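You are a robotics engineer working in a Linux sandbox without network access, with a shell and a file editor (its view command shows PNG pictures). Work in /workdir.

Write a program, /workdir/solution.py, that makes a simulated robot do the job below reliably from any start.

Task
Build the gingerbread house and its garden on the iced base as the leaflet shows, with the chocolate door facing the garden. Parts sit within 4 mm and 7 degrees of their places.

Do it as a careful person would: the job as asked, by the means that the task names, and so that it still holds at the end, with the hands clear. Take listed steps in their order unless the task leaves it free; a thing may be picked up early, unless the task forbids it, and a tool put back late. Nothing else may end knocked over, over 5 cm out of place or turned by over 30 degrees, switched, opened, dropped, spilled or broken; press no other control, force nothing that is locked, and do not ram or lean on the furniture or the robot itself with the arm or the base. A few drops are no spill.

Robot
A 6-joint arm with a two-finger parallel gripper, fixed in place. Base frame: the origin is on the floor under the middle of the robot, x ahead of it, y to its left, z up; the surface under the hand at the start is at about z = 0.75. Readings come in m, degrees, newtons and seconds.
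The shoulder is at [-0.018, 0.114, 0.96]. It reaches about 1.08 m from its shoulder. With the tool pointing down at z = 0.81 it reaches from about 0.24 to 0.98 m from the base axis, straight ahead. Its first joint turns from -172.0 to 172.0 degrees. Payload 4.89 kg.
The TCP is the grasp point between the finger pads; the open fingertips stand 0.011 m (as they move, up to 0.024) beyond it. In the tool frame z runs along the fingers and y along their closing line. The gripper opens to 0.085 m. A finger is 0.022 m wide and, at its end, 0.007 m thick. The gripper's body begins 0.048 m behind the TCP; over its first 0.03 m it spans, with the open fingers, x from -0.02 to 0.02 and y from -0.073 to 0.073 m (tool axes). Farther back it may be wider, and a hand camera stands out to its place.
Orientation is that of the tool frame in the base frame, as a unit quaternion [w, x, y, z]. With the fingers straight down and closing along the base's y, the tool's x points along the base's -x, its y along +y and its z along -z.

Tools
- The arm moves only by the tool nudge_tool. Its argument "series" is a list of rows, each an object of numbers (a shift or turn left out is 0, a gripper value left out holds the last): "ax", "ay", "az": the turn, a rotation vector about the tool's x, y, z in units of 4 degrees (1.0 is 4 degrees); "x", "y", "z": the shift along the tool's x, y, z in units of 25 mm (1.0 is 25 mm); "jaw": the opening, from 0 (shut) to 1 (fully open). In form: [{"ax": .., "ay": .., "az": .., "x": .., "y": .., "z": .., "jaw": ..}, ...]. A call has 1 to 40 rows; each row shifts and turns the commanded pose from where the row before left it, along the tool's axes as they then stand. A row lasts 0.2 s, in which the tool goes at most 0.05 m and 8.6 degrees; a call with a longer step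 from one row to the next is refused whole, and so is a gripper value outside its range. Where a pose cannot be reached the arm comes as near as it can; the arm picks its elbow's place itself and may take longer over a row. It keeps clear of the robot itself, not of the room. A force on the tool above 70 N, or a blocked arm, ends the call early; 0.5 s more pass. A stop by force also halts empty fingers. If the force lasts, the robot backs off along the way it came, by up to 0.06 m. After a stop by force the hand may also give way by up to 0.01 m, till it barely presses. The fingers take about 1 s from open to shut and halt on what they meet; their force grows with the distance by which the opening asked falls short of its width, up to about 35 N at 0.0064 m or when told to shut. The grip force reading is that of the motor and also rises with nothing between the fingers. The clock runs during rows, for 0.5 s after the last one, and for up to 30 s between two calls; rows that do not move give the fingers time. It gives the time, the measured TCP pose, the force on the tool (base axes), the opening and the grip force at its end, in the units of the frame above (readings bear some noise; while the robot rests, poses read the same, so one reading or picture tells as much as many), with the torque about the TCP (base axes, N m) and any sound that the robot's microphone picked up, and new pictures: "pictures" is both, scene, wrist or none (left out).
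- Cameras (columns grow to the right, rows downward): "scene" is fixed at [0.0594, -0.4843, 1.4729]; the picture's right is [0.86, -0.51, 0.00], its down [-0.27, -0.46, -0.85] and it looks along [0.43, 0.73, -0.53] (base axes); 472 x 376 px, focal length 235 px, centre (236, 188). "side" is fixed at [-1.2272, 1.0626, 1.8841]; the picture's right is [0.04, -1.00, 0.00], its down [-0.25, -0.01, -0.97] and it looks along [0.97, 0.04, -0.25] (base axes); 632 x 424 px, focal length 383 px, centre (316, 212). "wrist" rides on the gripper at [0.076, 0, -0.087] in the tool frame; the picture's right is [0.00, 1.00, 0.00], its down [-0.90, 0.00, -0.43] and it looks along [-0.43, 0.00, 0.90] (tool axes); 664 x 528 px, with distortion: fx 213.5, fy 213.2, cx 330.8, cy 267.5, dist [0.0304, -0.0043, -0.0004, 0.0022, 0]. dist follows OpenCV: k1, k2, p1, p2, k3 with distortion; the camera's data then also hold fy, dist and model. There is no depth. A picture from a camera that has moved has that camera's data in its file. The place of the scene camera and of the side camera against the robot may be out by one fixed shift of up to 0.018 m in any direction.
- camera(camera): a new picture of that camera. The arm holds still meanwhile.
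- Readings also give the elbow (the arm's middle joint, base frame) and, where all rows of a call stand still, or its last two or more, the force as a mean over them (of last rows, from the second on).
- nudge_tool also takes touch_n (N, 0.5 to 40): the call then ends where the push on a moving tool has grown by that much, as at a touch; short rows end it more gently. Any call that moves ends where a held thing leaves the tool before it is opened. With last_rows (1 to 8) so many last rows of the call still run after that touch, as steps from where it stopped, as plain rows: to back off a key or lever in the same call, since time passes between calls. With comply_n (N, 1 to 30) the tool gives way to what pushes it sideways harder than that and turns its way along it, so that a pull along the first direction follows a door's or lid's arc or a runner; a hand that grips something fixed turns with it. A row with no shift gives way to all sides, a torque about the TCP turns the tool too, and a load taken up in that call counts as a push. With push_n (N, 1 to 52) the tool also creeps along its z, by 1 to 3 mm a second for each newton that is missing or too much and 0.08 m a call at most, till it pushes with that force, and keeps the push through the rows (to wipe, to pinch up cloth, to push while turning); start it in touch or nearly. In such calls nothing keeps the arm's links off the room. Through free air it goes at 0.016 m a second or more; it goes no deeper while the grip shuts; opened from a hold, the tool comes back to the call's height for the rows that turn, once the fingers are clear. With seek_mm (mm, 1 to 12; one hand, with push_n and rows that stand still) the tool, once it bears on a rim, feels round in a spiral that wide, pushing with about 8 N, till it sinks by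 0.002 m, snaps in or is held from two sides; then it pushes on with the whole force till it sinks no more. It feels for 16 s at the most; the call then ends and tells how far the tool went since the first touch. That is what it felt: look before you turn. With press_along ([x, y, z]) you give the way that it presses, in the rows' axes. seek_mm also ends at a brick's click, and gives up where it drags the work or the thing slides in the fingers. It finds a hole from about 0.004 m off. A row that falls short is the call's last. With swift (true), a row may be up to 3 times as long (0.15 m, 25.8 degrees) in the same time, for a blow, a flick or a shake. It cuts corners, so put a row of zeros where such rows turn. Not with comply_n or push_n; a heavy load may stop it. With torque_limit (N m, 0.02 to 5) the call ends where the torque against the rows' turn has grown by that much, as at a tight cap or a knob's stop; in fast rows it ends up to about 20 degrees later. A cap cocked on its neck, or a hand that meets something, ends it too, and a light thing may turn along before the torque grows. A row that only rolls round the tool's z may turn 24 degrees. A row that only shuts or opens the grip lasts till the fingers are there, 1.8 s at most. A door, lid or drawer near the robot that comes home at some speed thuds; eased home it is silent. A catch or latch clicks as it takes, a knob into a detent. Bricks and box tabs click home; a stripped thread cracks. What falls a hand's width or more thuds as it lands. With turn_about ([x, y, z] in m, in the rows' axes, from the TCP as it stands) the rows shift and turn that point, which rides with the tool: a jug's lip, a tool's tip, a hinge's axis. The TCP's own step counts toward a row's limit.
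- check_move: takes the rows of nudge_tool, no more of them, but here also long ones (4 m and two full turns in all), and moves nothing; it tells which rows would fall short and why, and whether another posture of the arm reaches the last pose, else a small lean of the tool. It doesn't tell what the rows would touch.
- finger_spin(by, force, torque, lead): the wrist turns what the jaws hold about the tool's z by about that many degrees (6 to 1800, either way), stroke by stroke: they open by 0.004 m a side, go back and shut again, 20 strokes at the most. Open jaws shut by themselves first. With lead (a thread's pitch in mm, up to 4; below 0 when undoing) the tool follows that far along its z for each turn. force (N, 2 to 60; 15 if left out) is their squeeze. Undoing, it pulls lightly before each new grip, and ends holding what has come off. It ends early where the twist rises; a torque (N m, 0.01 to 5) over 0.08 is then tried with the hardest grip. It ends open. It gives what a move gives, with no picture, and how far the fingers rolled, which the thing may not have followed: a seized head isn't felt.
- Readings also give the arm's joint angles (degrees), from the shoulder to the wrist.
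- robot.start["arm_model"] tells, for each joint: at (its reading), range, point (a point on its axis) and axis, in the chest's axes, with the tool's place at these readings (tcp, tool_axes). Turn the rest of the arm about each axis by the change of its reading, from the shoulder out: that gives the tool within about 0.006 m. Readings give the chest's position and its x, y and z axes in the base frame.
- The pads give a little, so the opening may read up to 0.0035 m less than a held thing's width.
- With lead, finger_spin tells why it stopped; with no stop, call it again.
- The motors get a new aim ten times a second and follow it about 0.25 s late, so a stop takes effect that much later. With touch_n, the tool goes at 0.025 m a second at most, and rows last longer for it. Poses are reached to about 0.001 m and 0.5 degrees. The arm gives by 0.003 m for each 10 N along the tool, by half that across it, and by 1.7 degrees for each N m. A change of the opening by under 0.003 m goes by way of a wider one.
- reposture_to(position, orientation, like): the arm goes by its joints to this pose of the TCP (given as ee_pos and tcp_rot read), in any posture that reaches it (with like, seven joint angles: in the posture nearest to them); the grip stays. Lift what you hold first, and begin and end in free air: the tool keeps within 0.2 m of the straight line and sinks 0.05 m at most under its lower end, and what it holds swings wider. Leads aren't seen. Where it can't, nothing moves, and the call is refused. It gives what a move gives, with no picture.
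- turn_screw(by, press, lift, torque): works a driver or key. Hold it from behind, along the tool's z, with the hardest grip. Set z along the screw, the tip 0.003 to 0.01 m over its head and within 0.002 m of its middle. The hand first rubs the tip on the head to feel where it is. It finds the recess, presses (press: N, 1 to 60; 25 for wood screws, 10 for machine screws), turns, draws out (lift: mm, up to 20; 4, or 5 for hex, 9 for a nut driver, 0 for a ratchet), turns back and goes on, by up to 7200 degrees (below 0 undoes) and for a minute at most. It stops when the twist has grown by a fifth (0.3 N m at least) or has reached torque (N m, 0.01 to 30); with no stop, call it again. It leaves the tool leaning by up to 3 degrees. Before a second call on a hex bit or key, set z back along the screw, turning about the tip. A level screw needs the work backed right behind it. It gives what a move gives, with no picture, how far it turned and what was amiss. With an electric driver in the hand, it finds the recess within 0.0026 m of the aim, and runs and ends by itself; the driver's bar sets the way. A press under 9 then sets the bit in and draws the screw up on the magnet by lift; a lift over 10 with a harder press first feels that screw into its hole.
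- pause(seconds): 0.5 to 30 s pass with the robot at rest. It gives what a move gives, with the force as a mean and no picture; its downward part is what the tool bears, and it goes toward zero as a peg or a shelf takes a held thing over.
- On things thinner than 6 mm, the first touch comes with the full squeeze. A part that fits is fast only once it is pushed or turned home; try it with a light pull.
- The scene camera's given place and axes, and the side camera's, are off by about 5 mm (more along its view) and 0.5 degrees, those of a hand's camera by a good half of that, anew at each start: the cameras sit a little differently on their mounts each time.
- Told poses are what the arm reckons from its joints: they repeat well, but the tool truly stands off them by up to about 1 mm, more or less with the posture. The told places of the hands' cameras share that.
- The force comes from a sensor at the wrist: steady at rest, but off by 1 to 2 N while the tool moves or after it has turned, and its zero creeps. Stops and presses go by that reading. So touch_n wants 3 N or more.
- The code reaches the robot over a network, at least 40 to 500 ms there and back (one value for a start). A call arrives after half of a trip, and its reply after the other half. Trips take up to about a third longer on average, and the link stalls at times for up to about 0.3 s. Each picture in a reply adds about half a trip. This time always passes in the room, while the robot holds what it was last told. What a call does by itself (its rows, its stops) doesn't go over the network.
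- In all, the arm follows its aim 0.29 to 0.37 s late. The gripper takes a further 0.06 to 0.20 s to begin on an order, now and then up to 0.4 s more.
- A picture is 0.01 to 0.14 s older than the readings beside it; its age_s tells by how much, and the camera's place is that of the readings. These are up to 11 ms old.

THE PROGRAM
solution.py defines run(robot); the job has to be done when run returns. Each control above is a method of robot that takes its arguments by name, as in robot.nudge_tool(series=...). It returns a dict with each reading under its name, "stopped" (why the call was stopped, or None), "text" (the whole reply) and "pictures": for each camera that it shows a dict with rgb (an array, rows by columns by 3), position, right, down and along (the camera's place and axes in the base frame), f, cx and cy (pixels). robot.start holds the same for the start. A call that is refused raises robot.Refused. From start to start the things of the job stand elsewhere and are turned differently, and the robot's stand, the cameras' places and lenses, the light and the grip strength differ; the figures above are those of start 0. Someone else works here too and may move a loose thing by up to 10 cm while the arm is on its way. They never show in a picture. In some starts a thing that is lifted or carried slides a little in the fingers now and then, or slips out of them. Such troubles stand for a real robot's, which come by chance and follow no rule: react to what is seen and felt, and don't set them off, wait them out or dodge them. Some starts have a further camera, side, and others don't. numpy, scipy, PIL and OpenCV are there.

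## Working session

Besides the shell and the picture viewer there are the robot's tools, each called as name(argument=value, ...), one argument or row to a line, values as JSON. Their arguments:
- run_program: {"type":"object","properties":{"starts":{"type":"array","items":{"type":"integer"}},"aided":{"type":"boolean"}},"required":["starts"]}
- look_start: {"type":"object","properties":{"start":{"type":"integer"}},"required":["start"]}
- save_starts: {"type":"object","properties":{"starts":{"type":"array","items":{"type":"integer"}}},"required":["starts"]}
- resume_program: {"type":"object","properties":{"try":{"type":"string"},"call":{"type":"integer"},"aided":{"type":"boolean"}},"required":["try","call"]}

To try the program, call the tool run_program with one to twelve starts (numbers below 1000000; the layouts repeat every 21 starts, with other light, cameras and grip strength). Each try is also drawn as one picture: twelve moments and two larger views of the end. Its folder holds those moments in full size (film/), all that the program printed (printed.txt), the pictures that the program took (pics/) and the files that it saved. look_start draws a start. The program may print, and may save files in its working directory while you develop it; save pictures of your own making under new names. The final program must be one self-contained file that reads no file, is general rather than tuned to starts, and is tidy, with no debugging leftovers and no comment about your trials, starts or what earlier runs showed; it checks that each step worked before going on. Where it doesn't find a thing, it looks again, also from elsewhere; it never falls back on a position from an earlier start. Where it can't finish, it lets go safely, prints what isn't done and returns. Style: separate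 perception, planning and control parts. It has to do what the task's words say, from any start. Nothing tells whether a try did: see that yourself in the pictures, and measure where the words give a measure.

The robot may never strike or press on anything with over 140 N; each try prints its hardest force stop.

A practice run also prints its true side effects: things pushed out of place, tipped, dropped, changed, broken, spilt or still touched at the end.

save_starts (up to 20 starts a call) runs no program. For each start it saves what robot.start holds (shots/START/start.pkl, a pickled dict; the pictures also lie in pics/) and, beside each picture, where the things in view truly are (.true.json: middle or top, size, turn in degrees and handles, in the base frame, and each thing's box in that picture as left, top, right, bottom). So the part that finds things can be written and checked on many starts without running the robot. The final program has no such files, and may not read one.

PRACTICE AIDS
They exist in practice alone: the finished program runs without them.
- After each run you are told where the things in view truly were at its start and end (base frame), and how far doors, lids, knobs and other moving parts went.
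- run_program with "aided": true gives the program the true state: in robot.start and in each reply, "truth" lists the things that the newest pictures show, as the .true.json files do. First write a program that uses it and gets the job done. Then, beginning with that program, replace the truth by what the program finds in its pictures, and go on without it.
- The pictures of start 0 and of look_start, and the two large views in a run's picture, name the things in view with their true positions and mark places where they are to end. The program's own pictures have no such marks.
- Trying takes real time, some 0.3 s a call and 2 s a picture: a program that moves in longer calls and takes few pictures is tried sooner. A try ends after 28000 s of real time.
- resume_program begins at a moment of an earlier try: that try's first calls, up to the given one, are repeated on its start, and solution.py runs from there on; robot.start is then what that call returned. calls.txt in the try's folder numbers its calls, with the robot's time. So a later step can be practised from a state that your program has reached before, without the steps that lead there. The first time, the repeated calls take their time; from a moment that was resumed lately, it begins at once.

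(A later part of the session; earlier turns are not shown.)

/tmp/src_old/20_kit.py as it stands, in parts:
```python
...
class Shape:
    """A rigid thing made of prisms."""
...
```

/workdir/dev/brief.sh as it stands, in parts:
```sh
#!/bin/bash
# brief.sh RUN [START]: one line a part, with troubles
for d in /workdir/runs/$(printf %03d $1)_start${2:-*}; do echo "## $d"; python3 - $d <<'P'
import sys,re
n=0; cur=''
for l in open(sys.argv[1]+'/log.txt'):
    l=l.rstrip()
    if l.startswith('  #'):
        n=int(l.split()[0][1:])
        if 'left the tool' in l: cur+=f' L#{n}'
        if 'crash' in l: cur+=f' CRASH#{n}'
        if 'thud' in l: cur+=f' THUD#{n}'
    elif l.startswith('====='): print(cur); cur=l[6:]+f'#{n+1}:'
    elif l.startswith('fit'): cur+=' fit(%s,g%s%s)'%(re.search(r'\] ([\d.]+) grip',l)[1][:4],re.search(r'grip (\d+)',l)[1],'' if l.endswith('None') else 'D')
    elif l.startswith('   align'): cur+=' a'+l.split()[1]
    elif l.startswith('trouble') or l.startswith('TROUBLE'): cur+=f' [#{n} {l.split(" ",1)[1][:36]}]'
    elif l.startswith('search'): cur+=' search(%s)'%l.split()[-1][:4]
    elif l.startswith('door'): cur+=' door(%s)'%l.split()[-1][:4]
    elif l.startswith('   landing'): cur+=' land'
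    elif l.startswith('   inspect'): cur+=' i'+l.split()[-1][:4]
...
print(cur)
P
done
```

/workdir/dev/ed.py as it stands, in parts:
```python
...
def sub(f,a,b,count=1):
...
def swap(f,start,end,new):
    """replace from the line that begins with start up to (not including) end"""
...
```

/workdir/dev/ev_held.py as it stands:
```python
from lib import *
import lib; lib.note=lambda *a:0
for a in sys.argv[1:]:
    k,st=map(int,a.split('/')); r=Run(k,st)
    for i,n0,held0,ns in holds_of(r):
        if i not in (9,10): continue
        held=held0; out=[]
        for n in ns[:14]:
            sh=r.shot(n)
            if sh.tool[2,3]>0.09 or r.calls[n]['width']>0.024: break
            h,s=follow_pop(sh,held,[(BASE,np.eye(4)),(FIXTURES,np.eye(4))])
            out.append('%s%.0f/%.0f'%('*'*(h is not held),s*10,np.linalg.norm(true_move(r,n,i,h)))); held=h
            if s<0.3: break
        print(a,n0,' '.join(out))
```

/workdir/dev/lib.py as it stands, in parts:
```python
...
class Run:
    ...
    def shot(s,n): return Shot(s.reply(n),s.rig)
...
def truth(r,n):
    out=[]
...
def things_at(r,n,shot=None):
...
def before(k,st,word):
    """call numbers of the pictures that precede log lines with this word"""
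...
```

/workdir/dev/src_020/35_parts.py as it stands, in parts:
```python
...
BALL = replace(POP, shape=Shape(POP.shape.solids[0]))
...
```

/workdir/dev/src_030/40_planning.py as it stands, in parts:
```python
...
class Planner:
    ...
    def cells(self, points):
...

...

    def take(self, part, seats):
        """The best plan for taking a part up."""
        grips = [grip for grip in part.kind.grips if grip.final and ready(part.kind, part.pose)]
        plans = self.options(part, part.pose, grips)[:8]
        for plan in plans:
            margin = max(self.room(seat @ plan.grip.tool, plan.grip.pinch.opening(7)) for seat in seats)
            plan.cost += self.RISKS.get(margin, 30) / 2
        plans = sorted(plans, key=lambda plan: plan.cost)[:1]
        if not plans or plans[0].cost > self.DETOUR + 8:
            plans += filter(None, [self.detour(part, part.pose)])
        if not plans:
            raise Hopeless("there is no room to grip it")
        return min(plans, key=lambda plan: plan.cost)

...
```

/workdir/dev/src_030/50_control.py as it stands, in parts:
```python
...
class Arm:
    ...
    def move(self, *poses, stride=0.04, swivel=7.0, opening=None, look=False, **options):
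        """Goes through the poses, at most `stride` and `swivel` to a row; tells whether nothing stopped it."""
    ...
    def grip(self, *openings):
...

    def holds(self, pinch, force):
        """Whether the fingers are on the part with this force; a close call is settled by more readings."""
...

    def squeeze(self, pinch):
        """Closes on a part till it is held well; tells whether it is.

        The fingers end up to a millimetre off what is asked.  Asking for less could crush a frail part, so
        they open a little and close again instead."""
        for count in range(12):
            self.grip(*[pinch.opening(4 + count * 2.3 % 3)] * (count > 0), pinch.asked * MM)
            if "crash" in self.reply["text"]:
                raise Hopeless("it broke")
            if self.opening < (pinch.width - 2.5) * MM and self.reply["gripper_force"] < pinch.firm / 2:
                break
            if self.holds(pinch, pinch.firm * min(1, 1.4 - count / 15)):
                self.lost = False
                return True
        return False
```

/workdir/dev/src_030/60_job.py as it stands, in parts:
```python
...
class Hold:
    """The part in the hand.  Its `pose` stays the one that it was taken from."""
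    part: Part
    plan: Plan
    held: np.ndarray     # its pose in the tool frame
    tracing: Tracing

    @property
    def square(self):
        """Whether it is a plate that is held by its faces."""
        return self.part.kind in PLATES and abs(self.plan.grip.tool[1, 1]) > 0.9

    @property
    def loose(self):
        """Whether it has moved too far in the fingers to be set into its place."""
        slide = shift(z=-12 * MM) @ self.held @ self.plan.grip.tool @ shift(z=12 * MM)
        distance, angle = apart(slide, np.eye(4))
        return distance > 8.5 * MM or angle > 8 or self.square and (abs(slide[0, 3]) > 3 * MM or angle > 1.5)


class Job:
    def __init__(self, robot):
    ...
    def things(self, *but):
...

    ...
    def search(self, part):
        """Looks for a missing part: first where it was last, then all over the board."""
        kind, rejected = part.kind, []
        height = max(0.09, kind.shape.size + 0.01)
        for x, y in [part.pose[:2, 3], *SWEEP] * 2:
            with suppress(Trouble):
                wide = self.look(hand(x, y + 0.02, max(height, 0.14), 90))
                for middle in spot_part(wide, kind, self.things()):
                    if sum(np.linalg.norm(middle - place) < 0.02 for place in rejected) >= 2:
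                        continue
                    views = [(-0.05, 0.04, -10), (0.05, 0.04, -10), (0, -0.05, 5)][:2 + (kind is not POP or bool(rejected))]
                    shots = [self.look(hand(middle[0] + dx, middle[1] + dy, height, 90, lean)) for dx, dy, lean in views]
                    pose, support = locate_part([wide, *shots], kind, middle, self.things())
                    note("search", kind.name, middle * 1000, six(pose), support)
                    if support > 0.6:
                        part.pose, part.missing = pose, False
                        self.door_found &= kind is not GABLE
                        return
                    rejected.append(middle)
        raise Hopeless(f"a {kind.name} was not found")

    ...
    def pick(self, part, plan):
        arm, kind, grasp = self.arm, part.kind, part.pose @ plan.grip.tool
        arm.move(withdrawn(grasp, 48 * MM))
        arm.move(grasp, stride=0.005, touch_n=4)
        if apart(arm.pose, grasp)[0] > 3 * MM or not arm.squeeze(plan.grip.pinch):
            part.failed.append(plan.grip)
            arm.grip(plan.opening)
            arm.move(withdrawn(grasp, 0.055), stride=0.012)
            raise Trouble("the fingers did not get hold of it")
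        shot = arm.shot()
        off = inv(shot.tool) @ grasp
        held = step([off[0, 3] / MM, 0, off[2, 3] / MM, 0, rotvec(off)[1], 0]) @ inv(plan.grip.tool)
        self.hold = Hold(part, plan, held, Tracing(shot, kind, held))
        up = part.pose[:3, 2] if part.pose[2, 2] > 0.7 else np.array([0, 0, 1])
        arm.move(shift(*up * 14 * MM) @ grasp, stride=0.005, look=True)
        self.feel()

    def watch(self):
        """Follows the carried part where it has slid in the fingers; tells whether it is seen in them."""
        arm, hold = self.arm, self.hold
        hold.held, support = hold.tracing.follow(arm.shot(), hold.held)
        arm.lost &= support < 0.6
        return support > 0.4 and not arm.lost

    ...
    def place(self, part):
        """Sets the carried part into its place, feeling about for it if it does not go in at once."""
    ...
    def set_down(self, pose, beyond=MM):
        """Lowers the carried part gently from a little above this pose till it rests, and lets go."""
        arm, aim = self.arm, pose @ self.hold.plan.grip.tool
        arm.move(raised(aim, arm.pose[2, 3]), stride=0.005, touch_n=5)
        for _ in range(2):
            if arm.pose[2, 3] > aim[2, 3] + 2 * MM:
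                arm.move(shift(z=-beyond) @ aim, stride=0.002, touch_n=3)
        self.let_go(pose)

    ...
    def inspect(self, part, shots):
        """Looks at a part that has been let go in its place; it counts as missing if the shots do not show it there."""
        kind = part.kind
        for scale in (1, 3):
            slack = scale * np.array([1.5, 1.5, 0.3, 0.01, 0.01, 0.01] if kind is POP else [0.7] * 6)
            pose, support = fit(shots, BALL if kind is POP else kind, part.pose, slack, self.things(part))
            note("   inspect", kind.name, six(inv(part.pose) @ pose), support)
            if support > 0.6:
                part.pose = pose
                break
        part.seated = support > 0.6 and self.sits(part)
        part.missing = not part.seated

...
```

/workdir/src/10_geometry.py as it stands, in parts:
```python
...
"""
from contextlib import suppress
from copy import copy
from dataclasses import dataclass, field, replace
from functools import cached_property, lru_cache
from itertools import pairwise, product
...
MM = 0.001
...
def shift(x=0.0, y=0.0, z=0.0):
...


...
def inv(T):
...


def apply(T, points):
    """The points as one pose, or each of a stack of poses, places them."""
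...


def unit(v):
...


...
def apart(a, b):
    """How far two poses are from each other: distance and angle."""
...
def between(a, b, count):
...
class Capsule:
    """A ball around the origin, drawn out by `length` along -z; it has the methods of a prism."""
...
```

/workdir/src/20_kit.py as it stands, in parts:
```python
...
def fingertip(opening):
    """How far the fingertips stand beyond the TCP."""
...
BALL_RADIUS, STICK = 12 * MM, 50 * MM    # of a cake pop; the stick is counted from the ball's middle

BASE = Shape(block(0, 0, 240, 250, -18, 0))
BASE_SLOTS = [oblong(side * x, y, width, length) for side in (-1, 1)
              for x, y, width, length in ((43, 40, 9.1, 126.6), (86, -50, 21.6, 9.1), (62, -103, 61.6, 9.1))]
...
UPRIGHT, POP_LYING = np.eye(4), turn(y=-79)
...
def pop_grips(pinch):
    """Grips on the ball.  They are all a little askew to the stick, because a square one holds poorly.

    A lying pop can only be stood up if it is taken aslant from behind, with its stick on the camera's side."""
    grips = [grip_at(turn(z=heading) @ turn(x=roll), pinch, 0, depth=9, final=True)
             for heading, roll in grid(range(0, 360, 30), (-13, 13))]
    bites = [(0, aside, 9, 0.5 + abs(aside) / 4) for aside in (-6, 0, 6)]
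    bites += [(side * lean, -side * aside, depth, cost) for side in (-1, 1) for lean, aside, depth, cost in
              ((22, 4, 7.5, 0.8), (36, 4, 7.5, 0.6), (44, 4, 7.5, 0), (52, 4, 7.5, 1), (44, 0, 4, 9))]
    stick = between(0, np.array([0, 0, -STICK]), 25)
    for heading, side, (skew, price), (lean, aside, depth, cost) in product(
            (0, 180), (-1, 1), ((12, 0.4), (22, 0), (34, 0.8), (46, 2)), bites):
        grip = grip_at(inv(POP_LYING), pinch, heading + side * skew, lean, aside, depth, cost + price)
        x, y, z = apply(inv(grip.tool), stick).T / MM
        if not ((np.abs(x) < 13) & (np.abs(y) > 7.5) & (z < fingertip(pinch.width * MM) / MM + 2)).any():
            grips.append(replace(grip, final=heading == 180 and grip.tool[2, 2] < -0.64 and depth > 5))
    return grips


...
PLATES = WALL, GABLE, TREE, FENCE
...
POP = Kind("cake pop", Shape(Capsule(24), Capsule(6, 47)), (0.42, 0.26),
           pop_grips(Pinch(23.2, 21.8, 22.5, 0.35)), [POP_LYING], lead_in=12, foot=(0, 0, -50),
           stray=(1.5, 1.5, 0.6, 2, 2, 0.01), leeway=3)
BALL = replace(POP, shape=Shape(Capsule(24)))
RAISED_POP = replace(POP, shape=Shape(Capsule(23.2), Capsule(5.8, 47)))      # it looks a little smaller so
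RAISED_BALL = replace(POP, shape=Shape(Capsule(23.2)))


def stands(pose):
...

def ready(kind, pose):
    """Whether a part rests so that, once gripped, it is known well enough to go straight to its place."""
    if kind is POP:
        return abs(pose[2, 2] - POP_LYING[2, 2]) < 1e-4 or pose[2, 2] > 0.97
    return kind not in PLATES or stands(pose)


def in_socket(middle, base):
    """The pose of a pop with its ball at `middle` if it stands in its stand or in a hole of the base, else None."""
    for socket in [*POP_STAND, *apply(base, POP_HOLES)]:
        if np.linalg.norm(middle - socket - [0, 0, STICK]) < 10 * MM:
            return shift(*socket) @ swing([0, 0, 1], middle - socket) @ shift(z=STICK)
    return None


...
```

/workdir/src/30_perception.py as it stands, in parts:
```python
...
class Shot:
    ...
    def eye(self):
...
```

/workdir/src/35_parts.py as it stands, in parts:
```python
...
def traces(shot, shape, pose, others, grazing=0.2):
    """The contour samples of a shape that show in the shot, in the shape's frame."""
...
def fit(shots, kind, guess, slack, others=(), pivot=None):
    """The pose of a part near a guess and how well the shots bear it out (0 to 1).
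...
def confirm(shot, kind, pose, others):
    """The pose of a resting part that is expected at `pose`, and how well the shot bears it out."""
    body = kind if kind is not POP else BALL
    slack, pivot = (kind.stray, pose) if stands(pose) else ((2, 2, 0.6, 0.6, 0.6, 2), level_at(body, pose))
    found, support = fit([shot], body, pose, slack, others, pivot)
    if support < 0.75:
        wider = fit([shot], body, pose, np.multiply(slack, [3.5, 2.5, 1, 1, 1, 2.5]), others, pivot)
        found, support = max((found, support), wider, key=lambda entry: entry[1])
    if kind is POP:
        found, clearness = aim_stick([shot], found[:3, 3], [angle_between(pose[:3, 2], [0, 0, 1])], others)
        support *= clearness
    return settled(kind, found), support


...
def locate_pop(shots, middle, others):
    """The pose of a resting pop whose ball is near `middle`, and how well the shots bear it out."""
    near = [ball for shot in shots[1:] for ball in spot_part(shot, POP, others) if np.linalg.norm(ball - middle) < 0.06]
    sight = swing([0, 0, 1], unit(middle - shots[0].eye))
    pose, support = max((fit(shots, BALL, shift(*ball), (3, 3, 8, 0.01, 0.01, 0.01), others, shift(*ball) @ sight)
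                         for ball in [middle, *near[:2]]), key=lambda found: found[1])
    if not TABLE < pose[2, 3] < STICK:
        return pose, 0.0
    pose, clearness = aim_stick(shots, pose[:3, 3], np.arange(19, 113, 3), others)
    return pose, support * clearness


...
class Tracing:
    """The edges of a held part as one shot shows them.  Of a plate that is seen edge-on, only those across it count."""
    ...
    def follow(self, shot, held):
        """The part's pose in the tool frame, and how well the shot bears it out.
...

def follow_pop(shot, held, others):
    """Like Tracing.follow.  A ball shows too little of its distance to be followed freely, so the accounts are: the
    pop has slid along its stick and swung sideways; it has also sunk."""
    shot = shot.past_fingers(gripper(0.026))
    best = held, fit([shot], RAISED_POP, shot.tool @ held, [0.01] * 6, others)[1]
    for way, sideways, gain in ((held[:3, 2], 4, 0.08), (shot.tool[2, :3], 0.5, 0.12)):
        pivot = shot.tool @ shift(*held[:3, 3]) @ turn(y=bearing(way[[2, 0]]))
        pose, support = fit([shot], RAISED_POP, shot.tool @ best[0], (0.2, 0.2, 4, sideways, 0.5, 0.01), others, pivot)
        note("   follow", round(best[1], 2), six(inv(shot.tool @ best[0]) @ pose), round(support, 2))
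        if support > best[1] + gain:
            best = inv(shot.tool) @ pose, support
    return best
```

```bash
cd /workdir/dev && cat > /tmp/t.py <<'E'
from ed import *
sub('35_parts.py','''    body = kind if kind is not POP else BALL
''','''    body = BALL if kind is POP else kind
''')
sub('35_parts.py','''    pose, support = max((fit(shots, BALL, shift(*ball), (3, 3, 8, 0.01, 0.01, 0.01), others, shift(*ball) @ sight)
                         for ball in [middle, *near[:2]]), key=lambda found: found[1])
''','''    fits = [fit(shots, BALL, shift(*ball), (3, 3, 8, 0.01, 0.01, 0.01), others, shift(*ball) @ sight)
            for ball in [middle, *near[:2]]]
    showing = lambda pose: sum(len(traces(shot, BALL.shape, pose, others)[0]) for shot in shots)
    pose, support = max(fits, key=lambda found: found[1] * showing(found[0]))
''')
sub('35_parts.py','def follow_pop(shot, held, others):','def follow_pop(others, shot, held):')
sub('10_geometry.py','from copy import copy\n','from collections.abc import Callable\nfrom contextlib import suppress\nfrom copy import copy\n')
sub('10_geometry.py','"""\nfrom contextlib import suppress\n','"""\n')
sub('10_geometry.py','cached_property, lru_cache','cached_property, lru_cache, partial')
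sub('60_job.py','''    tracing: Tracing
''','''    follow: Callable     # gives that pose anew from a shot, and how well the shot bears it out
''')
sub('60_job.py','''        distance, angle = apart(slide, np.eye(4))
''','''        distance, angle = apart(slide, np.eye(4))
        if self.part.kind is POP:
            (x, _, z), taken = self.held[:3, 3] / MM, inv(self.plan.grip.tool)[2, 3] / MM
            return abs(x) > 8 or z > max(fingertip(0.023) / MM - 4.5, taken + 1.5) or angle > 12
''')
sub('60_job.py','''        self.hold = Hold(part, plan, held, Tracing(shot, kind, held))
''','''        follow = partial(follow_pop, self.things()[:2]) if kind is POP else Tracing(shot, kind, held).follow
        self.hold = Hold(part, plan, held, follow)
''')
sub('60_job.py','hold.tracing.follow(arm.shot(), hold.held)','hold.follow(arm.shot(), hold.held)')
sub('60_job.py','''        for _ in range(2):
            if arm.pose[2, 3] > aim[2, 3] + 2 * MM:
                arm.move(shift(z=-beyond) @ aim, stride=0.002, touch_n=3)
''','''        for touch in (3, 5):
            if arm.pose[2, 3] > aim[2, 3] + 2 * MM:
                arm.move(shift(z=-beyond) @ aim, stride=0.002, touch_n=touch)
''')
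sub('60_job.py','''[:2 + (kind is not POP or bool(rejected))]''','')
E
python3 - < /tmp/t.py; sed -i 's/follow_pop(sh,held,\[(BASE,np.eye(4)),(FIXTURES,np.eye(4))\])/follow_pop([(BASE,np.eye(4)),(FIXTURES,np.eye(4))],sh,held)/' ev_held.py; ./build.sh; grep -h "left the tool" ../runs/03*/log.txt | cut -c1-260 | head -12
cat > /tmp/t.py <<'E'
from lib import *
import lib; lib.note=lambda *a:0
for k,st in [(30,113),(30,115),(30,117),(30,112),(29,108)]:
    r=Run(k,st)
    for n in before(k,st,'inspect cake pop'):
        c=r.calls[n]; sh=r.shot(n)
        for name,p,yaw,tilt in truth(r,n):
            if 'pop' in name and abs(abs(p[0])-36)<6 and abs(p[1]+58)<6 and p[2]>15:
                sock=np.array([36*np.sign(p[0]),-58,-11.4]); ball=sock+unit(p-sock)*50
                others=[(BASE,np.eye(4))]+[t for t in things_at(r,n) if t[0] is not POP.shape]
                out=[]
                for B in (BALL,RAISED_BALL):
                    pose,s=fit([sh],B,shift(*(sock+[0,0,50])*MM),[1.5,1.5,.3,.01,.01,.01],others); out+=[pose[:3,3]*1000-ball,round(s,2)]
                print(st,n,ball-sock,*out)
E
python3 - < /tmp/t.py
```

```text
  #296 t769.5 n1 [188.34  -9.10   9.51] h138 l44 F[0.2, -0.7, -0.4] w0.0228 g1.8  stopped in row 1: the held thing left the tool; the commanded pose is now the measured one
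  #297 t772.0 n2 [188.34  -9.10   9.61] h138 l44 F[-0.2, 0.0, -0.5] w0.0228 g2.2  stopped in row 2: the held thing left the tool; the commanded pose is now the measured one
  #278 t692.8 n10 [ 201.17 -141.01   39.88] h-57 l40 F[0.3, -0.8, 0.9] w0.0212 g0.1 PIC touch_n=5 stopped in row 10: the held thing left the tool; the commanded pose is now the measured one
  #327 t855.6 n1 [ 260.71 -139.78   10.58] h-66 l36 F[-0.1, 0.6, -0.1] w0.022 g0.2  stopped in row 1: the held thing left the tool; the commanded pose is now the measured one
  #267 t650.4 n1 [ 135.51 -184.61    9.14] h-70 l44 F[0.0, 0.5, -0.4] w0.0221 g0.0  stopped in row 1: the held thing left the tool; the commanded pose is now the measured one
  #252 t754.8 n5 [171.50 -80.84   9.12] h-172 l36 F[-0.3, 0.3, 0.2] w0.022 g0.0 PIC stopped in row 1: the held thing left the tool; the commanded pose is now the measured one
  #302 t932.2 n8 [ 157.07 -160.37    8.22] h-45 l0 F[0.1, 0.3, 0.2] w0.022 g1.0  touch_n=3 stopped in row 8: the held thing left the tool; the commanded pose is now the measured one
  #310 t961.1 n1 [ 152.48 -164.56    9.12] h180 l44 F[0.1, 0.2, 0.5] w0.0216 g0.1  stopped in row 1: the held thing left the tool; the commanded pose is now the measured one
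  #259 t646.9 n1 [ -30.09 -166.99    6.97] h-178 l52 F[-0.3, -0.2, -0.9] w0.0216 g0.2  stopped in row 1: the held thing left the tool; the commanded pose is now the measured one
  #312 t808.0 n1 [147.57 -97.39   9.10] h4 l0 F[-0.1, -0.2, 0.7] w0.0215 g0.1  stopped in row 1: the held thing left the tool; the commanded pose is now the measured one
  #350 t908.8 n5 [  59.70 -209.93    2.30] h83 l7 F[-0.2, -0.6, 0.1] w0.0218 g0.2 PIC stopped in row 1: the held thing left the tool; the commanded pose is now the measured one
  #15 t63.6 n1 [168.40 -80.93   8.92] h-172 l44 F[-0.3, 0.2, -0.4] w0.0216 g0.1  stopped in row 1: the held thing left the tool; the commanded pose is now the measured one
113 357 [  0.00   1.57  49.98] [-0.62  0.99  0.13] 0.76 [-0.88  0.66  0.17] 0.83
113 400 [  0.00   1.57  49.98] [-0.81  0.74  0.16] 0.68 [-1.39  0.59  0.15] 0.9
113 400 [  1.26   0.16  49.98] [-1.65  1.82  0.15] 0.98 [-1.28  1.38  0.18] 0.73
113 470 [  0.00   1.57  49.98] [-0.98 -0.46  0.06] 0.74 [-1.33 -0.36  0.10] 0.88
113 470 [  1.26   0.16  49.98] [-1.89  0.80  0.03] 1.0 [-1.76  0.56  0.09] 0.94
113 470 [  0.00   1.57  49.98] [-0.98 -0.46  0.06] 0.74 [-1.33 -0.36  0.10] 0.88
113 470 [  1.26   0.16  49.98] [-1.89  0.80  0.03] 1.0 [-1.76  0.56  0.09] 0.94
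113 492 [  0.00   1.57  49.98] [-0.82 -0.56  0.05] 0.68 [-1.29 -0.40  0.09] 0.88
113 492 [  1.26   0.16  49.98] [-1.85  0.81  0.03] 1.0 [-1.71  0.66  0.10] 0.98
113 492 [  0.00   1.57  49.98] [-0.82 -0.56  0.05] 0.68 [-1.29 -0.40  0.09] 0.88
113 492 [  1.26   0.16  49.98] [-1.85  0.81  0.03] 1.0 [-1.71  0.66  0.10] 0.98
115 289 [ 0.00 -0.16 50.00] [ 0.43  1.42  0.13] 0.94 [-0.04  1.43  0.18] 0.73
115 323 [ 0.00 -0.16 50.00] [ 0.10  1.18 -0.01] 0.82 [-0.02  1.60  0.10] 0.9
115 323 [-2.07  0.16 49.96] [ 1.86  1.56  0.05] 0.9 [ 1.94  1.54  0.17] 1.0
115 394 [ 0.00 -0.16 50.00] [ 0.01  1.29  0.00] 0.88 [ 0.02  0.91  0.04] 0.94
115 394 [-2.07  0.16 49.96] [ 2.07  0.84  0.04] 0.86 [ 1.77  0.78  0.07] 0.94
115 394 [ 0.00 -0.16 50.00] [ 0.01  1.29  0.00] 0.88 [ 0.02  0.91  0.04] 0.94
115 394 [-2.07  0.16 49.96] [ 2.07  0.84  0.04] 0.86 [ 1.77  0.78  0.07] 0.94
117 343 [-0.16 -1.73 49.97] [-0.61  1.91  0.18] 0.7 [-0.95  1.24  0.04] 0.5
117 376 [-0.16 -1.73 49.97] [-0.91  2.04  0.02] 0.74 [-1.16  2.45  0.15] 0.9
117 376 [-2.28 -1.95 49.91] [ 0.47  1.44 -0.00] 0.76 [ 0.46  0.98  0.06] 0.98
117 511 [-0.16 -1.73 49.97] [-1.24  1.57  0.04] 0.8 [-1.22  1.13  0.07] 0.85
117 511 [-4.54 -1.94 49.76] [ 0.19  0.89  0.20] 0.68 [-0.12  0.62  0.23] 0.96
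117 511 [-0.16 -1.73 49.97] [-1.24  1.57  0.04] 0.8 [-1.22  1.13  0.07] 0.85
117 511 [-4.54 -1.94 49.76] [ 0.19  0.89  0.20] 0.68 [-0.12  0.62  0.23] 0.96
117 532 [-0.16 -1.73 49.97] [-1.33  1.57  0.00] 0.68 [-1.29  1.49  0.05] 1.0
117 532 [-2.28 -1.95 49.91] [ 0.54  1.06  0.07] 0.54 [-0.18  1.01  0.03] 0.92
117 532 [-0.16 -1.73 49.97] [-1.33  1.57  0.00] 0.68 [-1.29  1.49  0.05] 1.0
117 532 [-2.28 -1.95 49.91] [ 0.54  1.06  0.07] 0.54 [-0.18  1.01  0.03] 0.92
117 562 [-0.16 -1.73 49.97] [-1.25  1.98  0.04] 0.74 [-1.08  1.46  0.04] 0.88
117 562 [-2.28 -1.95 49.91] [ 1.99  0.94  0.04] 0.62 [ 1.50  0.90  0.05] 0.92
117 565 [-0.16 -1.73 49.97] [-1.35  1.92  0.05] 0.78 [-1.24  1.45  0.07] 0.81
117 565 [-2.28 -1.95 49.91] [ 1.44  1.08  0.02] 0.9 [ 1.52  1.02  0.08] 0.98
117 565 [-0.16 -1.73 49.97] [-1.35  1.92  0.05] 0.78 [-1.24  1.45  0.07] 0.81
117 565 [-2.28 -1.95 49.91] [ 1.44  1.08  0.02] 0.9 [ 1.52  1.02  0.08] 0.98
```

```bash
cd /workdir/dev && cat > /tmp/t.py <<'E'
from ed import *
sub('50_control.py','''        for count in range(12):
            self.grip(''','''        for count in range(12):
            self.lost = False
            self.grip(''')
sub('50_control.py','''            if self.holds(pinch, pinch.firm * min(1, 1.4 - count / 15)):
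                self.lost = False
''','''            if not self.lost and self.holds(pinch, pinch.firm * min(1, 1.4 - count / 15)):
''')
swap('20_kit.py','def ready(kind, pose):','def in_socket','')
sub('20_kit.py','''    stick = between(0, np.array([0, 0, -STICK]), 25)
''','')
sub('20_kit.py','apply(inv(grip.tool), stick)','apply(inv(grip.tool), POP_AXIS)')
sub('20_kit.py','''
BASE = Shape(''','''POP_AXIS = np.linspace(0, [0, 0, -STICK], 27)

BASE = Shape(''')
sub('40_planning.py','''    def take(self, part, seats):
        """The best plan for taking a part up."""
        grips = [grip for grip in part.kind.grips if grip.final and ready(part.kind, part.pose)]
''','''    def ready(self, kind, pose):
        """Whether a part rests so that, once gripped, it is known well enough to go straight to its place."""
        if kind is POP and pose[2, 2] < 0.97:
            return abs(pose[2, 2] - POP_LYING[2, 2]) < 1e-4 and np.ptp(self.floor[self.cells(apply(pose, POP_AXIS))]) < MM
        return kind not in PLATES or stands(pose)

    def take(self, part, seats):
        """The best plan for taking a part up."""
        grips = [grip for grip in part.kind.grips if grip.final] if self.ready(part.kind, part.pose) else []
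''')
sub('20_kit.py','''RAISED_POP = replace(POP, shape=Shape(Capsule(23.2), Capsule(5.8, 47)))      # it looks a little smaller so
RAISED_BALL = replace(POP, shape=Shape(Capsule(23.2)))
''','''HELD_POP = replace(POP, shape=Shape(Capsule(23.2), Capsule(5.8, 47)))      # off the board it looks a little smaller
SET_BALL = replace(POP, shape=Shape(Capsule(23.5)))
''')
sub('35_parts.py','RAISED_POP','HELD_POP',0)
sub('60_job.py','fit(shots, BALL if kind is POP else kind, part.pose','fit(shots, SET_BALL if kind is POP else kind, part.pose')
E
python3 - < /tmp/t.py; grep -n "ready(" ../src/*; ./build.sh
cat > /tmp/t.py <<'E'
from lib import *
import lib; lib.note=lambda *a:0
print(len(POP.grips))
out=[]
for k,st in [(30,113),(30,115),(30,117),(30,112),(29,108)]:
    r=Run(k,st)
    for n in sorted(set(before(k,st,'inspect cake pop'))):
        c=r.calls[n]; sh=r.shot(n)
        for name,p,yaw,tilt in truth(r,n):
            if 'pop' in name and abs(abs(p[0])-36)<6 and abs(p[1]+58)<6 and p[2]>15:
                sock=np.array([36*np.sign(p[0]),-58,-11.4]); ball=sock+unit(p-sock)*50
                others=[(BASE,np.eye(4))]+[t for t in things_at(r,n) if t[0] is not POP.shape]
                out.append(round(fit([sh],SET_BALL,shift(*(sock+[0,0,50])*MM),[1.5,1.5,.3,.01,.01,.01],others)[1],2))
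print(sorted(map(float,out)))
E
python3 - < /tmp/t.py
```

```text
../src/40_planning.py:252:    def ready(self, kind, pose):
../src/40_planning.py:260:        grips = [grip for grip in part.kind.grips if grip.final] if self.ready(part.kind, part.pose) else []
172
[0.47, 0.73, 0.76, 0.78, 0.8, 0.82, 0.84, 0.84, 0.86, 0.86, 0.86, 0.88, 0.88, 0.9, 0.92, 0.92, 0.94, 0.96, 0.96, 0.96, 0.98, 0.98, 0.98]
```

run_program(
  starts=[112,114,116,118,119,120],
  aided=true,
)

```text
start 112: the program ran to its end; ended at 1058 s after 408 calls; force stops 0; side effects: none; picture: runs/032_start112/film.png
truly, at the start (base frame, m): gingerbread wall middle [0.41, 0.389, 0.794], turned -135.0 degrees; door gable middle [0.342, 0.457, 0.808], turned -135.0 degrees; roof panel middle [0.283, 0.283, 0.772], turned 135.0 degrees; biscuit tree middle [0.665, 0.134, 0.799], turned -135.0 degrees; biscuit fence middle [0.732, 0.067, 0.78], turned -135.0 degrees; cake pop middle [0.645, 0.066, 0.766], turned -153.0 degrees; gingerbread wall middle [0.378, 0.421, 0.794], turned -135.0 degrees; plain gable middle [0.308, 0.491, 0.808], turned -135.0 degrees; roof panel middle [0.194, 0.371, 0.772], turned 135.0 degrees; biscuit tree middle [0.697, 0.103, 0.799], turned -135.0 degrees; biscuit fence middle [0.764, 0.035, 0.78], turned -135.0 degrees; cake pop middle [0.713, 0.188, 0.766], turned -26.0 degrees; candy stick middle [0.583, -0.046, 0.77], turned 45.0 degrees; iced base middle [0.499, 0.223, 0.767], turned -45.0 degrees; grey pastry board middle [0.484, 0.209, 0.761], turned -45.0 degrees
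truly, at the end (base frame, m): gingerbread wall middle [0.557, 0.22, 0.801], turned -135.0 degrees; door gable middle [0.495, 0.219, 0.826], turned -45.0 degrees; roof panel middle [0.559, 0.218, 0.859], turned 135.0 degrees; biscuit tree middle [0.402, 0.249, 0.806], turned 135.0 degrees; biscuit fence middle [0.382, 0.194, 0.787], turned 135.0 degrees; cake pop middle [0.432, 0.207, 0.796], turned 141.0 degrees; gingerbread wall middle [0.496, 0.281, 0.801], turned -135.0 degrees; plain gable middle [0.557, 0.281, 0.826], turned 135.0 degrees; roof panel middle [0.494, 0.284, 0.859], turned 135.0 degrees; biscuit tree middle [0.524, 0.126, 0.806], turned -45.0 degrees; biscuit fence middle [0.47, 0.106, 0.787], turned -45.0 degrees; cake pop middle [0.483, 0.156, 0.796], turned 110.0 degrees; candy stick middle [0.527, 0.251, 0.884], turned 135.0 degrees; iced base middle [0.499, 0.223, 0.767], turned -45.0 degrees; grey pastry board middle [0.484, 0.209, 0.761], turned -45.0 degrees; gingerbread leaflet middle [0.698, 0.467, 0.883], turned -56.0 degrees
The house and its garden are built.

start 114: the program ran to its end; ended at 971 s after 406 calls; force stops 0; side effects: none; picture: runs/032_start114/film.png
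truly, at the start (base frame, m): gingerbread wall middle [0.41, 0.46, 0.794], turned -135.0 degrees; door gable middle [0.342, 0.528, 0.808], turned -135.0 degrees; roof panel middle [0.283, 0.354, 0.772], turned 135.0 degrees; biscuit tree middle [0.665, 0.205, 0.799], turned -135.0 degrees; biscuit fence middle [0.732, 0.138, 0.78], turned -135.0 degrees; cake pop middle [0.699, 0.263, 0.766], turned -57.0 degrees; gingerbread wall middle [0.378, 0.491, 0.794], turned -135.0 degrees; plain gable middle [0.308, 0.562, 0.808], turned -135.0 degrees; roof panel middle [0.194, 0.442, 0.772], turned 135.0 degrees; biscuit tree middle [0.697, 0.173, 0.799], turned -135.0 degrees; biscuit fence middle [0.764, 0.106, 0.78], turned -135.0 degrees; cake pop middle [0.476, 0.092, 0.766], turned -24.0 degrees; candy stick middle [0.583, 0.025, 0.77], turned 45.0 degrees; iced base middle [0.499, 0.293, 0.767], turned -45.0 degrees; grey pastry board middle [0.484, 0.279, 0.761], turned -45.0 degrees
truly, at the end (base frame, m): gingerbread wall middle [0.557, 0.291, 0.801], turned -135.0 degrees; door gable middle [0.495, 0.29, 0.826], turned -45.0 degrees; roof panel middle [0.559, 0.289, 0.859], turned 135.0 degrees; biscuit tree middle [0.402, 0.319, 0.806], turned 135.0 degrees; biscuit fence middle [0.382, 0.265, 0.787], turned 135.0 degrees; cake pop middle [0.433, 0.277, 0.796], turned 140.0 degrees; gingerbread wall middle [0.496, 0.352, 0.801], turned -135.0 degrees; plain gable middle [0.556, 0.352, 0.826], turned 135.0 degrees; roof panel middle [0.494, 0.354, 0.859], turned 135.0 degrees; biscuit tree middle [0.524, 0.197, 0.806], turned -45.0 degrees; biscuit fence middle [0.469, 0.177, 0.787], turned -45.0 degrees; cake pop middle [0.483, 0.227, 0.796], turned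 130.0 degrees; candy stick middle [0.526, 0.321, 0.884], turned -45.0 degrees; iced base middle [0.499, 0.293, 0.767], turned -45.0 degrees; grey pastry board middle [0.484, 0.279, 0.761], turned -45.0 degrees; gingerbread leaflet middle [0.702, 0.494, 0.883], turned -45.0 degrees
The house and its garden are built.

start 116: the program ran to its end; ended at 920 s after 361 calls; force stops 0; side effects: none; picture: runs/032_start116/film.png
truly, at the start (base frame, m): gingerbread wall middle [0.41, 0.389, 0.794], turned -135.0 degrees; door gable middle [0.342, 0.457, 0.808], turned -135.0 degrees; roof panel middle [0.283, 0.283, 0.772], turned 135.0 degrees; biscuit tree middle [0.665, 0.134, 0.799], turned -135.0 degrees; biscuit fence middle [0.732, 0.067, 0.78], turned -135.0 degrees; cake pop middle [0.736, 0.153, 0.766], turned 10.0 degrees; gingerbread wall middle [0.378, 0.421, 0.794], turned -135.0 degrees; plain gable middle [0.308, 0.491, 0.808], turned -135.0 degrees; roof panel middle [0.194, 0.371, 0.772], turned 135.0 degrees; biscuit tree middle [0.697, 0.103, 0.799], turned -135.0 degrees; biscuit fence middle [0.764, 0.035, 0.78], turned -135.0 degrees; cake pop middle [0.375, 0.105, 0.766], turned 164.0 degrees; candy stick middle [0.583, -0.046, 0.77], turned 45.0 degrees; grey pastry board middle [0.484, 0.209, 0.761], turned -45.0 degrees; iced base middle [0.499, 0.223, 0.767], turned -45.0 degrees
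truly, at the end (base frame, m): gingerbread wall middle [0.557, 0.22, 0.801], turned -135.0 degrees; door gable middle [0.495, 0.219, 0.826], turned -45.0 degrees; roof panel middle [0.559, 0.218, 0.859], turned 135.0 degrees; biscuit tree middle [0.403, 0.248, 0.806], turned 135.0 degrees; biscuit fence middle [0.382, 0.194, 0.787], turned 135.0 degrees; cake pop middle [0.483, 0.156, 0.796], turned 158.0 degrees; gingerbread wall middle [0.496, 0.281, 0.801], turned -135.0 degrees; plain gable middle [0.557, 0.281, 0.826], turned 135.0 degrees; roof panel middle [0.494, 0.284, 0.859], turned 135.0 degrees; biscuit tree middle [0.524, 0.126, 0.806], turned -45.0 degrees; biscuit fence middle [0.469, 0.106, 0.787], turned -45.0 degrees; cake pop middle [0.432, 0.207, 0.796], turned 160.0 degrees; candy stick middle [0.526, 0.251, 0.884], turned 135.0 degrees; iced base middle [0.499, 0.223, 0.767], turned -45.0 degrees; grey pastry board middle [0.484, 0.209, 0.761], turned -45.0 degrees; gingerbread leaflet middle [0.696, 0.417, 0.883], turned -43.0 degrees
The house and its garden are built.

start 118: the program ran to its end; ended at 1637 s after 599 calls; force stops 0; side effects: none; picture: runs/032_start118/film.png
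truly, at the start (base frame, m): gingerbread wall middle [0.445, 0.424, 0.794], turned -135.0 degrees; door gable middle [0.377, 0.492, 0.808], turned -135.0 degrees; roof panel middle [0.318, 0.318, 0.772], turned 135.0 degrees; biscuit tree middle [0.7, 0.17, 0.799], turned -135.0 degrees; biscuit fence middle [0.767, 0.103, 0.78], turned -135.0 degrees; cake pop middle [0.628, 0.095, 0.772], turned -113.0 degrees; gingerbread wall middle [0.414, 0.456, 0.794], turned -135.0 degrees; plain gable middle [0.343, 0.527, 0.808], turned -135.0 degrees; roof panel middle [0.23, 0.407, 0.772], turned 135.0 degrees; biscuit tree middle [0.732, 0.138, 0.799], turned -135.0 degrees; biscuit fence middle [0.799, 0.071, 0.78], turned -135.0 degrees; cake pop middle [0.618, 0.044, 0.766], turned -132.0 degrees; candy stick middle [0.619, -0.011, 0.77], turned 45.0 degrees; iced base middle [0.534, 0.258, 0.767], turned -45.0 degrees; grey pastry board middle [0.52, 0.244, 0.761], turned -45.0 degrees
truly, at the end (base frame, m): gingerbread wall middle [0.591, 0.255, 0.801], turned -135.0 degrees; door gable middle [0.529, 0.254, 0.826], turned -45.0 degrees; roof panel middle [0.593, 0.252, 0.859], turned 135.0 degrees; biscuit tree middle [0.437, 0.283, 0.806], turned 135.0 degrees; biscuit fence middle [0.416, 0.228, 0.787], turned 135.0 degrees; cake pop middle [0.516, 0.191, 0.796], turned 126.0 degrees; gingerbread wall middle [0.53, 0.316, 0.801], turned -135.0 degrees; plain gable middle [0.591, 0.316, 0.826], turned 135.0 degrees; roof panel middle [0.528, 0.318, 0.859], turned 135.0 degrees; biscuit tree middle [0.557, 0.161, 0.806], turned -45.0 degrees; biscuit fence middle [0.503, 0.141, 0.787], turned -45.0 degrees; cake pop middle [0.466, 0.242, 0.796], turned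 140.0 degrees; candy stick middle [0.56, 0.285, 0.884], turned -45.0 degrees; iced base middle [0.533, 0.257, 0.767], turned -45.0 degrees; grey pastry board middle [0.52, 0.244, 0.761], turned -45.0 degrees; gingerbread leaflet middle [0.692, 0.508, 0.883], turned -52.0 degrees
The house and its garden are built.

start 119: the program ran to its end; ended at 1646 s after 624 calls; force stops 0; side effects: none; picture: runs/032_start119/film.png
truly, at the start (base frame, m): gingerbread wall middle [0.445, 0.495, 0.794], turned -135.0 degrees; door gable middle [0.377, 0.563, 0.808], turned -135.0 degrees; roof panel middle [0.318, 0.389, 0.772], turned 135.0 degrees; biscuit tree middle [0.7, 0.24, 0.799], turned -135.0 degrees; cake pop middle [0.387, 0.237, 0.766], turned -148.0 degrees; gingerbread wall middle [0.414, 0.527, 0.794], turned -135.0 degrees; plain gable middle [0.343, 0.598, 0.808], turned -135.0 degrees; roof panel middle [0.23, 0.477, 0.772], turned 135.0 degrees; biscuit fence middle [0.799, 0.141, 0.78], turned -135.0 degrees; cake pop middle [0.541, 0.116, 0.766], turned -150.0 degrees; candy stick middle [0.619, 0.06, 0.77], turned 45.0 degrees; iced base middle [0.534, 0.329, 0.767], turned -45.0 degrees; grey pastry board middle [0.52, 0.315, 0.761], turned -45.0 degrees; gingerbread leaflet middle [0.7, 0.537, 0.883], turned -45.0 degrees
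truly, at the end (base frame, m): gingerbread wall middle [0.592, 0.326, 0.801], turned -135.0 degrees; door gable middle [0.531, 0.325, 0.826], turned -45.0 degrees; roof panel middle [0.594, 0.324, 0.859], turned 135.0 degrees; biscuit tree middle [0.437, 0.354, 0.806], turned 135.0 degrees; biscuit fence middle [0.417, 0.299, 0.787], turned 135.0 degrees; cake pop middle [0.518, 0.262, 0.796], turned 126.0 degrees; gingerbread wall middle [0.531, 0.387, 0.801], turned -135.0 degrees; plain gable middle [0.592, 0.387, 0.826], turned -45.0 degrees; roof panel middle [0.529, 0.389, 0.859], turned 135.0 degrees; biscuit tree middle [0.559, 0.232, 0.806], turned -45.0 degrees; biscuit fence middle [0.505, 0.212, 0.787], turned -45.0 degrees; cake pop middle [0.467, 0.313, 0.796], turned -127.0 degrees; candy stick middle [0.562, 0.357, 0.884], turned 135.0 degrees; iced base middle [0.534, 0.329, 0.767], turned -45.0 degrees; grey pastry board middle [0.52, 0.315, 0.761], turned -45.0 degrees; gingerbread leaflet middle [0.7, 0.537, 0.883], turned -45.0 degrees
The house and its garden are built.

start 120: the program ran to its end; ended at 917 s after 387 calls; force stops 0; side effects: none; picture: runs/032_start120/film.png
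truly, at the start (base frame, m): gingerbread wall middle [0.481, 0.46, 0.794], turned -135.0 degrees; door gable middle [0.413, 0.528, 0.808], turned -135.0 degrees; roof panel middle [0.354, 0.354, 0.772], turned 135.0 degrees; biscuit tree middle [0.735, 0.205, 0.799], turned -135.0 degrees; cake pop middle [0.488, 0.114, 0.761], turned 119.0 degrees; gingerbread wall middle [0.449, 0.491, 0.794], turned -135.0 degrees; plain gable middle [0.378, 0.562, 0.808], turned -135.0 degrees; roof panel middle [0.265, 0.442, 0.772], turned 135.0 degrees; cake pop middle [0.582, 0.085, 0.766], turned -45.0 degrees; candy stick middle [0.654, 0.025, 0.77], turned 45.0 degrees; iced base middle [0.569, 0.293, 0.767], turned -45.0 degrees; grey pastry board middle [0.555, 0.279, 0.761], turned -45.0 degrees; gingerbread leaflet middle [0.782, 0.506, 0.883], turned -52.0 degrees
truly, at the end (base frame, m): gingerbread wall middle [0.627, 0.291, 0.801], turned -135.0 degrees; door gable middle [0.566, 0.29, 0.826], turned -45.0 degrees; roof panel middle [0.63, 0.289, 0.859], turned 135.0 degrees; biscuit tree middle [0.473, 0.319, 0.806], turned 135.0 degrees; biscuit fence middle [0.452, 0.264, 0.787], turned 135.0 degrees; cake pop middle [0.553, 0.226, 0.796], turned -66.0 degrees; gingerbread wall middle [0.567, 0.352, 0.801], turned -135.0 degrees; plain gable middle [0.627, 0.352, 0.826], turned 135.0 degrees; roof panel middle [0.564, 0.355, 0.859], turned 135.0 degrees; biscuit tree middle [0.595, 0.198, 0.806], turned -45.0 degrees; biscuit fence middle [0.54, 0.177, 0.787], turned -45.0 degrees; cake pop middle [0.502, 0.278, 0.796], turned 158.0 degrees; candy stick middle [0.597, 0.322, 0.884], turned -45.0 degrees; iced base middle [0.569, 0.293, 0.767], turned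 -45.0 degrees; grey pastry board middle [0.555, 0.279, 0.761], turned -45.0 degrees; gingerbread leaflet middle [0.782, 0.506, 0.883], turned -52.0 degrees
The house and its garden are built.
```

```bash
cd /workdir && cp -r src dev/src_032 && dev/brief.sh 32 && ls runs/032_start112 && ls runs | tail -8
```

```text
## /workdir/runs/032_start112
 search(0.95) search(0.95)
wall#16: fit(0.95,g0) a10 i0.92
wall#44: fit(0.92,g8) a11 i0.94
gable#72: door(1.03) fit(0.95,g1) a8 i0.92
gable#106: fit(0.97,g0) a2 i0.96
roof panel#134: fit(0.89,g2) a3 i0.96
roof panel#155: fit(1.0,g2) a2 i0.97
candy stick#173: fit(0.77,g1) a5 i0.86
tree#194: fit(0.90,g0) a8 i0.94
tree#227: fit(0.75,g0) a5 i0.85
cake pop#263: fit(0.94,g115) a5 i0.87
cake pop#296: fit(0.78,g47D) fit(1.0,g126) L#326 L#330 a2 i0.67
fence#344: fit(0.92,g0) a0 i0.86
fence#376: fit(0.90,g0) a1 i0.82
review#405: i0.97 i0.95 i0.88 i0.94 i0.90 i0.95 i0.95 i0.95 i0.94 | real time 1990.588 cpu 107.486 3
## /workdir/runs/032_start114
 search(0.94) search(0.96)
wall#14: fit(0.93,g0) a13 i0.94
wall#46: fit(0.96,g8) a7 i0.90
gable#70: door(1.03) fit(0.90,g1) a5 i0.92
gable#102: fit(0.95,g0) a4 i0.94
roof panel#132: fit(0.96,g2) a6 i0.96
roof panel#156: fit(1.0,g2) a6 i0.98
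candy stick#178: fit(0.82,g1) a4 i0.88
tree#198: fit(0.85,g0) a2 i0.84
tree#228: fit(0.88,g0) a2 i0.95
cake pop#257: fit(0.92,g84D) fit(1.0,g126) L#287 a7 i0.98
cake pop#310: fit(0.9,g153) a0 i0.73
fence#330: fit(0.95,g0) a1 i0.77
fence#369: fit(0.93,g0) a3 i0.92
review#403: i0.97 i0.98 i0.89 i0.96 i0.93 i0.95 i0.92 i0.93 i0.93 | real time 1806.715 cpu 111.696 3
## /workdir/runs/032_start116
 search(0.95) search(0.99)
wall#16: fit(0.96,g0) a2 i0.87
wall#36: fit(0.92,g8) a4 i0.92
gable#57: door(1.01) fit(0.95,g1) a8 i0.97
gable#91: fit(0.97,g0) a0 i0.97
roof panel#117: fit(0.95,g2) a2 i0.95
roof panel#137: fit(1.0,g2) a0 i0.98
candy stick#153: fit(0.78,g1) a1 i0.88
tree#170: fit(0.80,g0) a0 i0.87
tree#199: fit(0.83,g0) a5 i0.98
cake pop#228: fit(0.98,g112D) fit(1.0,g103) a0 i1.0
cake pop#267: fit(0.98,g102) a0 i0.57 i0.75
fence#285: fit(0.93,g0) a5 i0.78
fence#322: fit(0.94,g0) a6 i0.88
review#358: i0.99 i0.98 i0.91 i0.96 i0.96 i0.92 i0.98 i0.96 i0.97 | real time 1748.777 cpu 103.091 3
## /workdir/runs/032_start118
 search(0.98) search(0.97)
wall#14: fit(0.96,g0) [#19 it has slipped in the fingers] fit(0.65,g0) a0 [#42 it has slipped in the fingers] land fit(0.68,g0) a9 a0 a1 [#76 it has slipped in the fingers] land fit(0.73,g0) a7 [#102 it has slipped in the fingers] land fit(0.72,g0) [#115 it has slipped in the fingers] fit(0.74,g0) a1 a3 [#140 it has slipped in the fingers] land fit(0.71,g0) a1 [#159 it has slipped in the fingers] land fit(0.7,g0) a4 a6 [#190 it has slipped in the fingers] land fit(0.71,g0) a2 [#211 it has slipped in the fingers] land fit(0.73,g0) a0 i0.66
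wall#232: fit(0.97,g8) a2 i0.96
gable#251: door(1.02) fit(0.98,g1) a4 i0.90
gable#281: fit(1.0,g0) a3 i0.92
roof panel#310: fit(0.96,g2) a4 i0.97
roof panel#332: fit(1.0,g2) a0 i0.95
candy stick#348: fit(0.75,g1) a0 i0.81
tree#364: fit(0.72,g0) a2 i0.83
tree#398: fit(0.74,g0) a1 i0.89
cake pop#422: fit(0.96,g140) a5 a0 [#447 it has slipped in the fingers] land fit(0.96,g140) fit(0.9,g102) a0 a0 i0.71
cake pop#480: fit(0.94,g66D) fit(0.94,g153) a7 i0.55 i0.61
fence#530: fit(0.94,g0) a3 i0.87
fence#569: fit(0.91,g0) a1 i0.88
review#596: i0.96 i0.94 i0.82 i0.90 i0.89 i0.89 i0.95 i0.92 i0.90 | real time 3033.654 cpu 189.283 3
## /workdir/runs/032_start119
 search(0.98) search(0.93)
wall#14: fit(0.93,g0) a3 i0.90
wall#35: fit(0.95,g8) [#41 it has slipped in the fingers] land fit(0.79,g0) fit(0.95,g0) a6 [#70 it has slipped in the fingers] land fit(0.96,g0) a13 i0.86
gable#104: door(1.01) fit(0.98,g1) a3 i0.85
gable#133: fit(0.96,g0) [#138 it has slipped in the fingers] fit(0.96,g0) [#157 it has slipped in the fingers] land fit(0.96,g0) fit(0.99,g0) a6 i0.94
roof panel#194: fit(0.90,g2) a4 i0.99
roof panel#216: fit(1.0,g2) a0 i1.0
candy stick#232: fit(0.71,g1) a7 i0.89
tree#255: fit(0.72,g0) a4 i0.92
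tree#286: fit(0.95,g0) a12 i0.90
cake pop#329: fit(0.9,g115) a3 a2 [#352 it has slipped in the fingers] land fit(1.0,g115) fit(1.0,g102) a0 a2 [#382 it has slipped in the fingers] land fit(0.98,g102) a0 a5 [#413 it has slipped in the fingers] land fit(0.0,g115) [#421 it is not where it was] search(0.98) fit(0.94,g116) a7 a3 [#454 it has slipped in the fingers] land fit(0.94,g116) fit(0.96,g116) a0 a5 a0 [#491 it has slipped in the fingers] land fit(0.96,g116) fit(0.96,g116) a2 a4 i0.73
cake pop#531: fit(1.0,g153) a5 i0.63
fence#555: fit(0.78,g0) a3 i0.90
fence#584: fit(0.91,g0) a1 i0.87
review#621: i0.94 i0.97 i0.84 i0.85 i0.91 i0.85 i0.87 i0.93 i0.95 | real time 3078.879 cpu 229.796 3
## /workdir/runs/032_start120
 search(0.99) search(0.95)
wall#14: fit(0.98,g0) a10 i0.88
wall#42: fit(0.91,g8) a3 i0.90
gable#62: door(0.96) fit(0.93,g1) a0 i0.76
gable#88: fit(0.98,g0) a4 i0.97
roof panel#118: fit(0.99,g2) a1 i0.94
roof panel#137: fit(1.0,g2) a1 i0.96
candy stick#154: fit(0.69,g1) a0 i0.86
tree#170: fit(0.93,g0) a7 i0.83
tree#205: fit(0.87,g0) a2 i0.95
cake pop#233: fit(1.0,g153) a4 i0.63
cake pop#271: fit(0.96,g79D) fit(1.0,g116) a5 i0.89
fence#318: fit(0.92,g0) a7 i0.83
fence#356: fit(0.96,g0) a3 i0.94
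review#384: i0.96 i0.97 i0.84 i0.94 i0.93 i0.84 i0.98 i0.94 i0.93 | real time 1765.816 cpu 107.377 3
calls.pkl
calls.txt
film
film.png
log.txt
pics
printed.txt
solution.py
031_start115
031_start116
032_start112
032_start114
032_start116
032_start118
032_start119
032_start120
```

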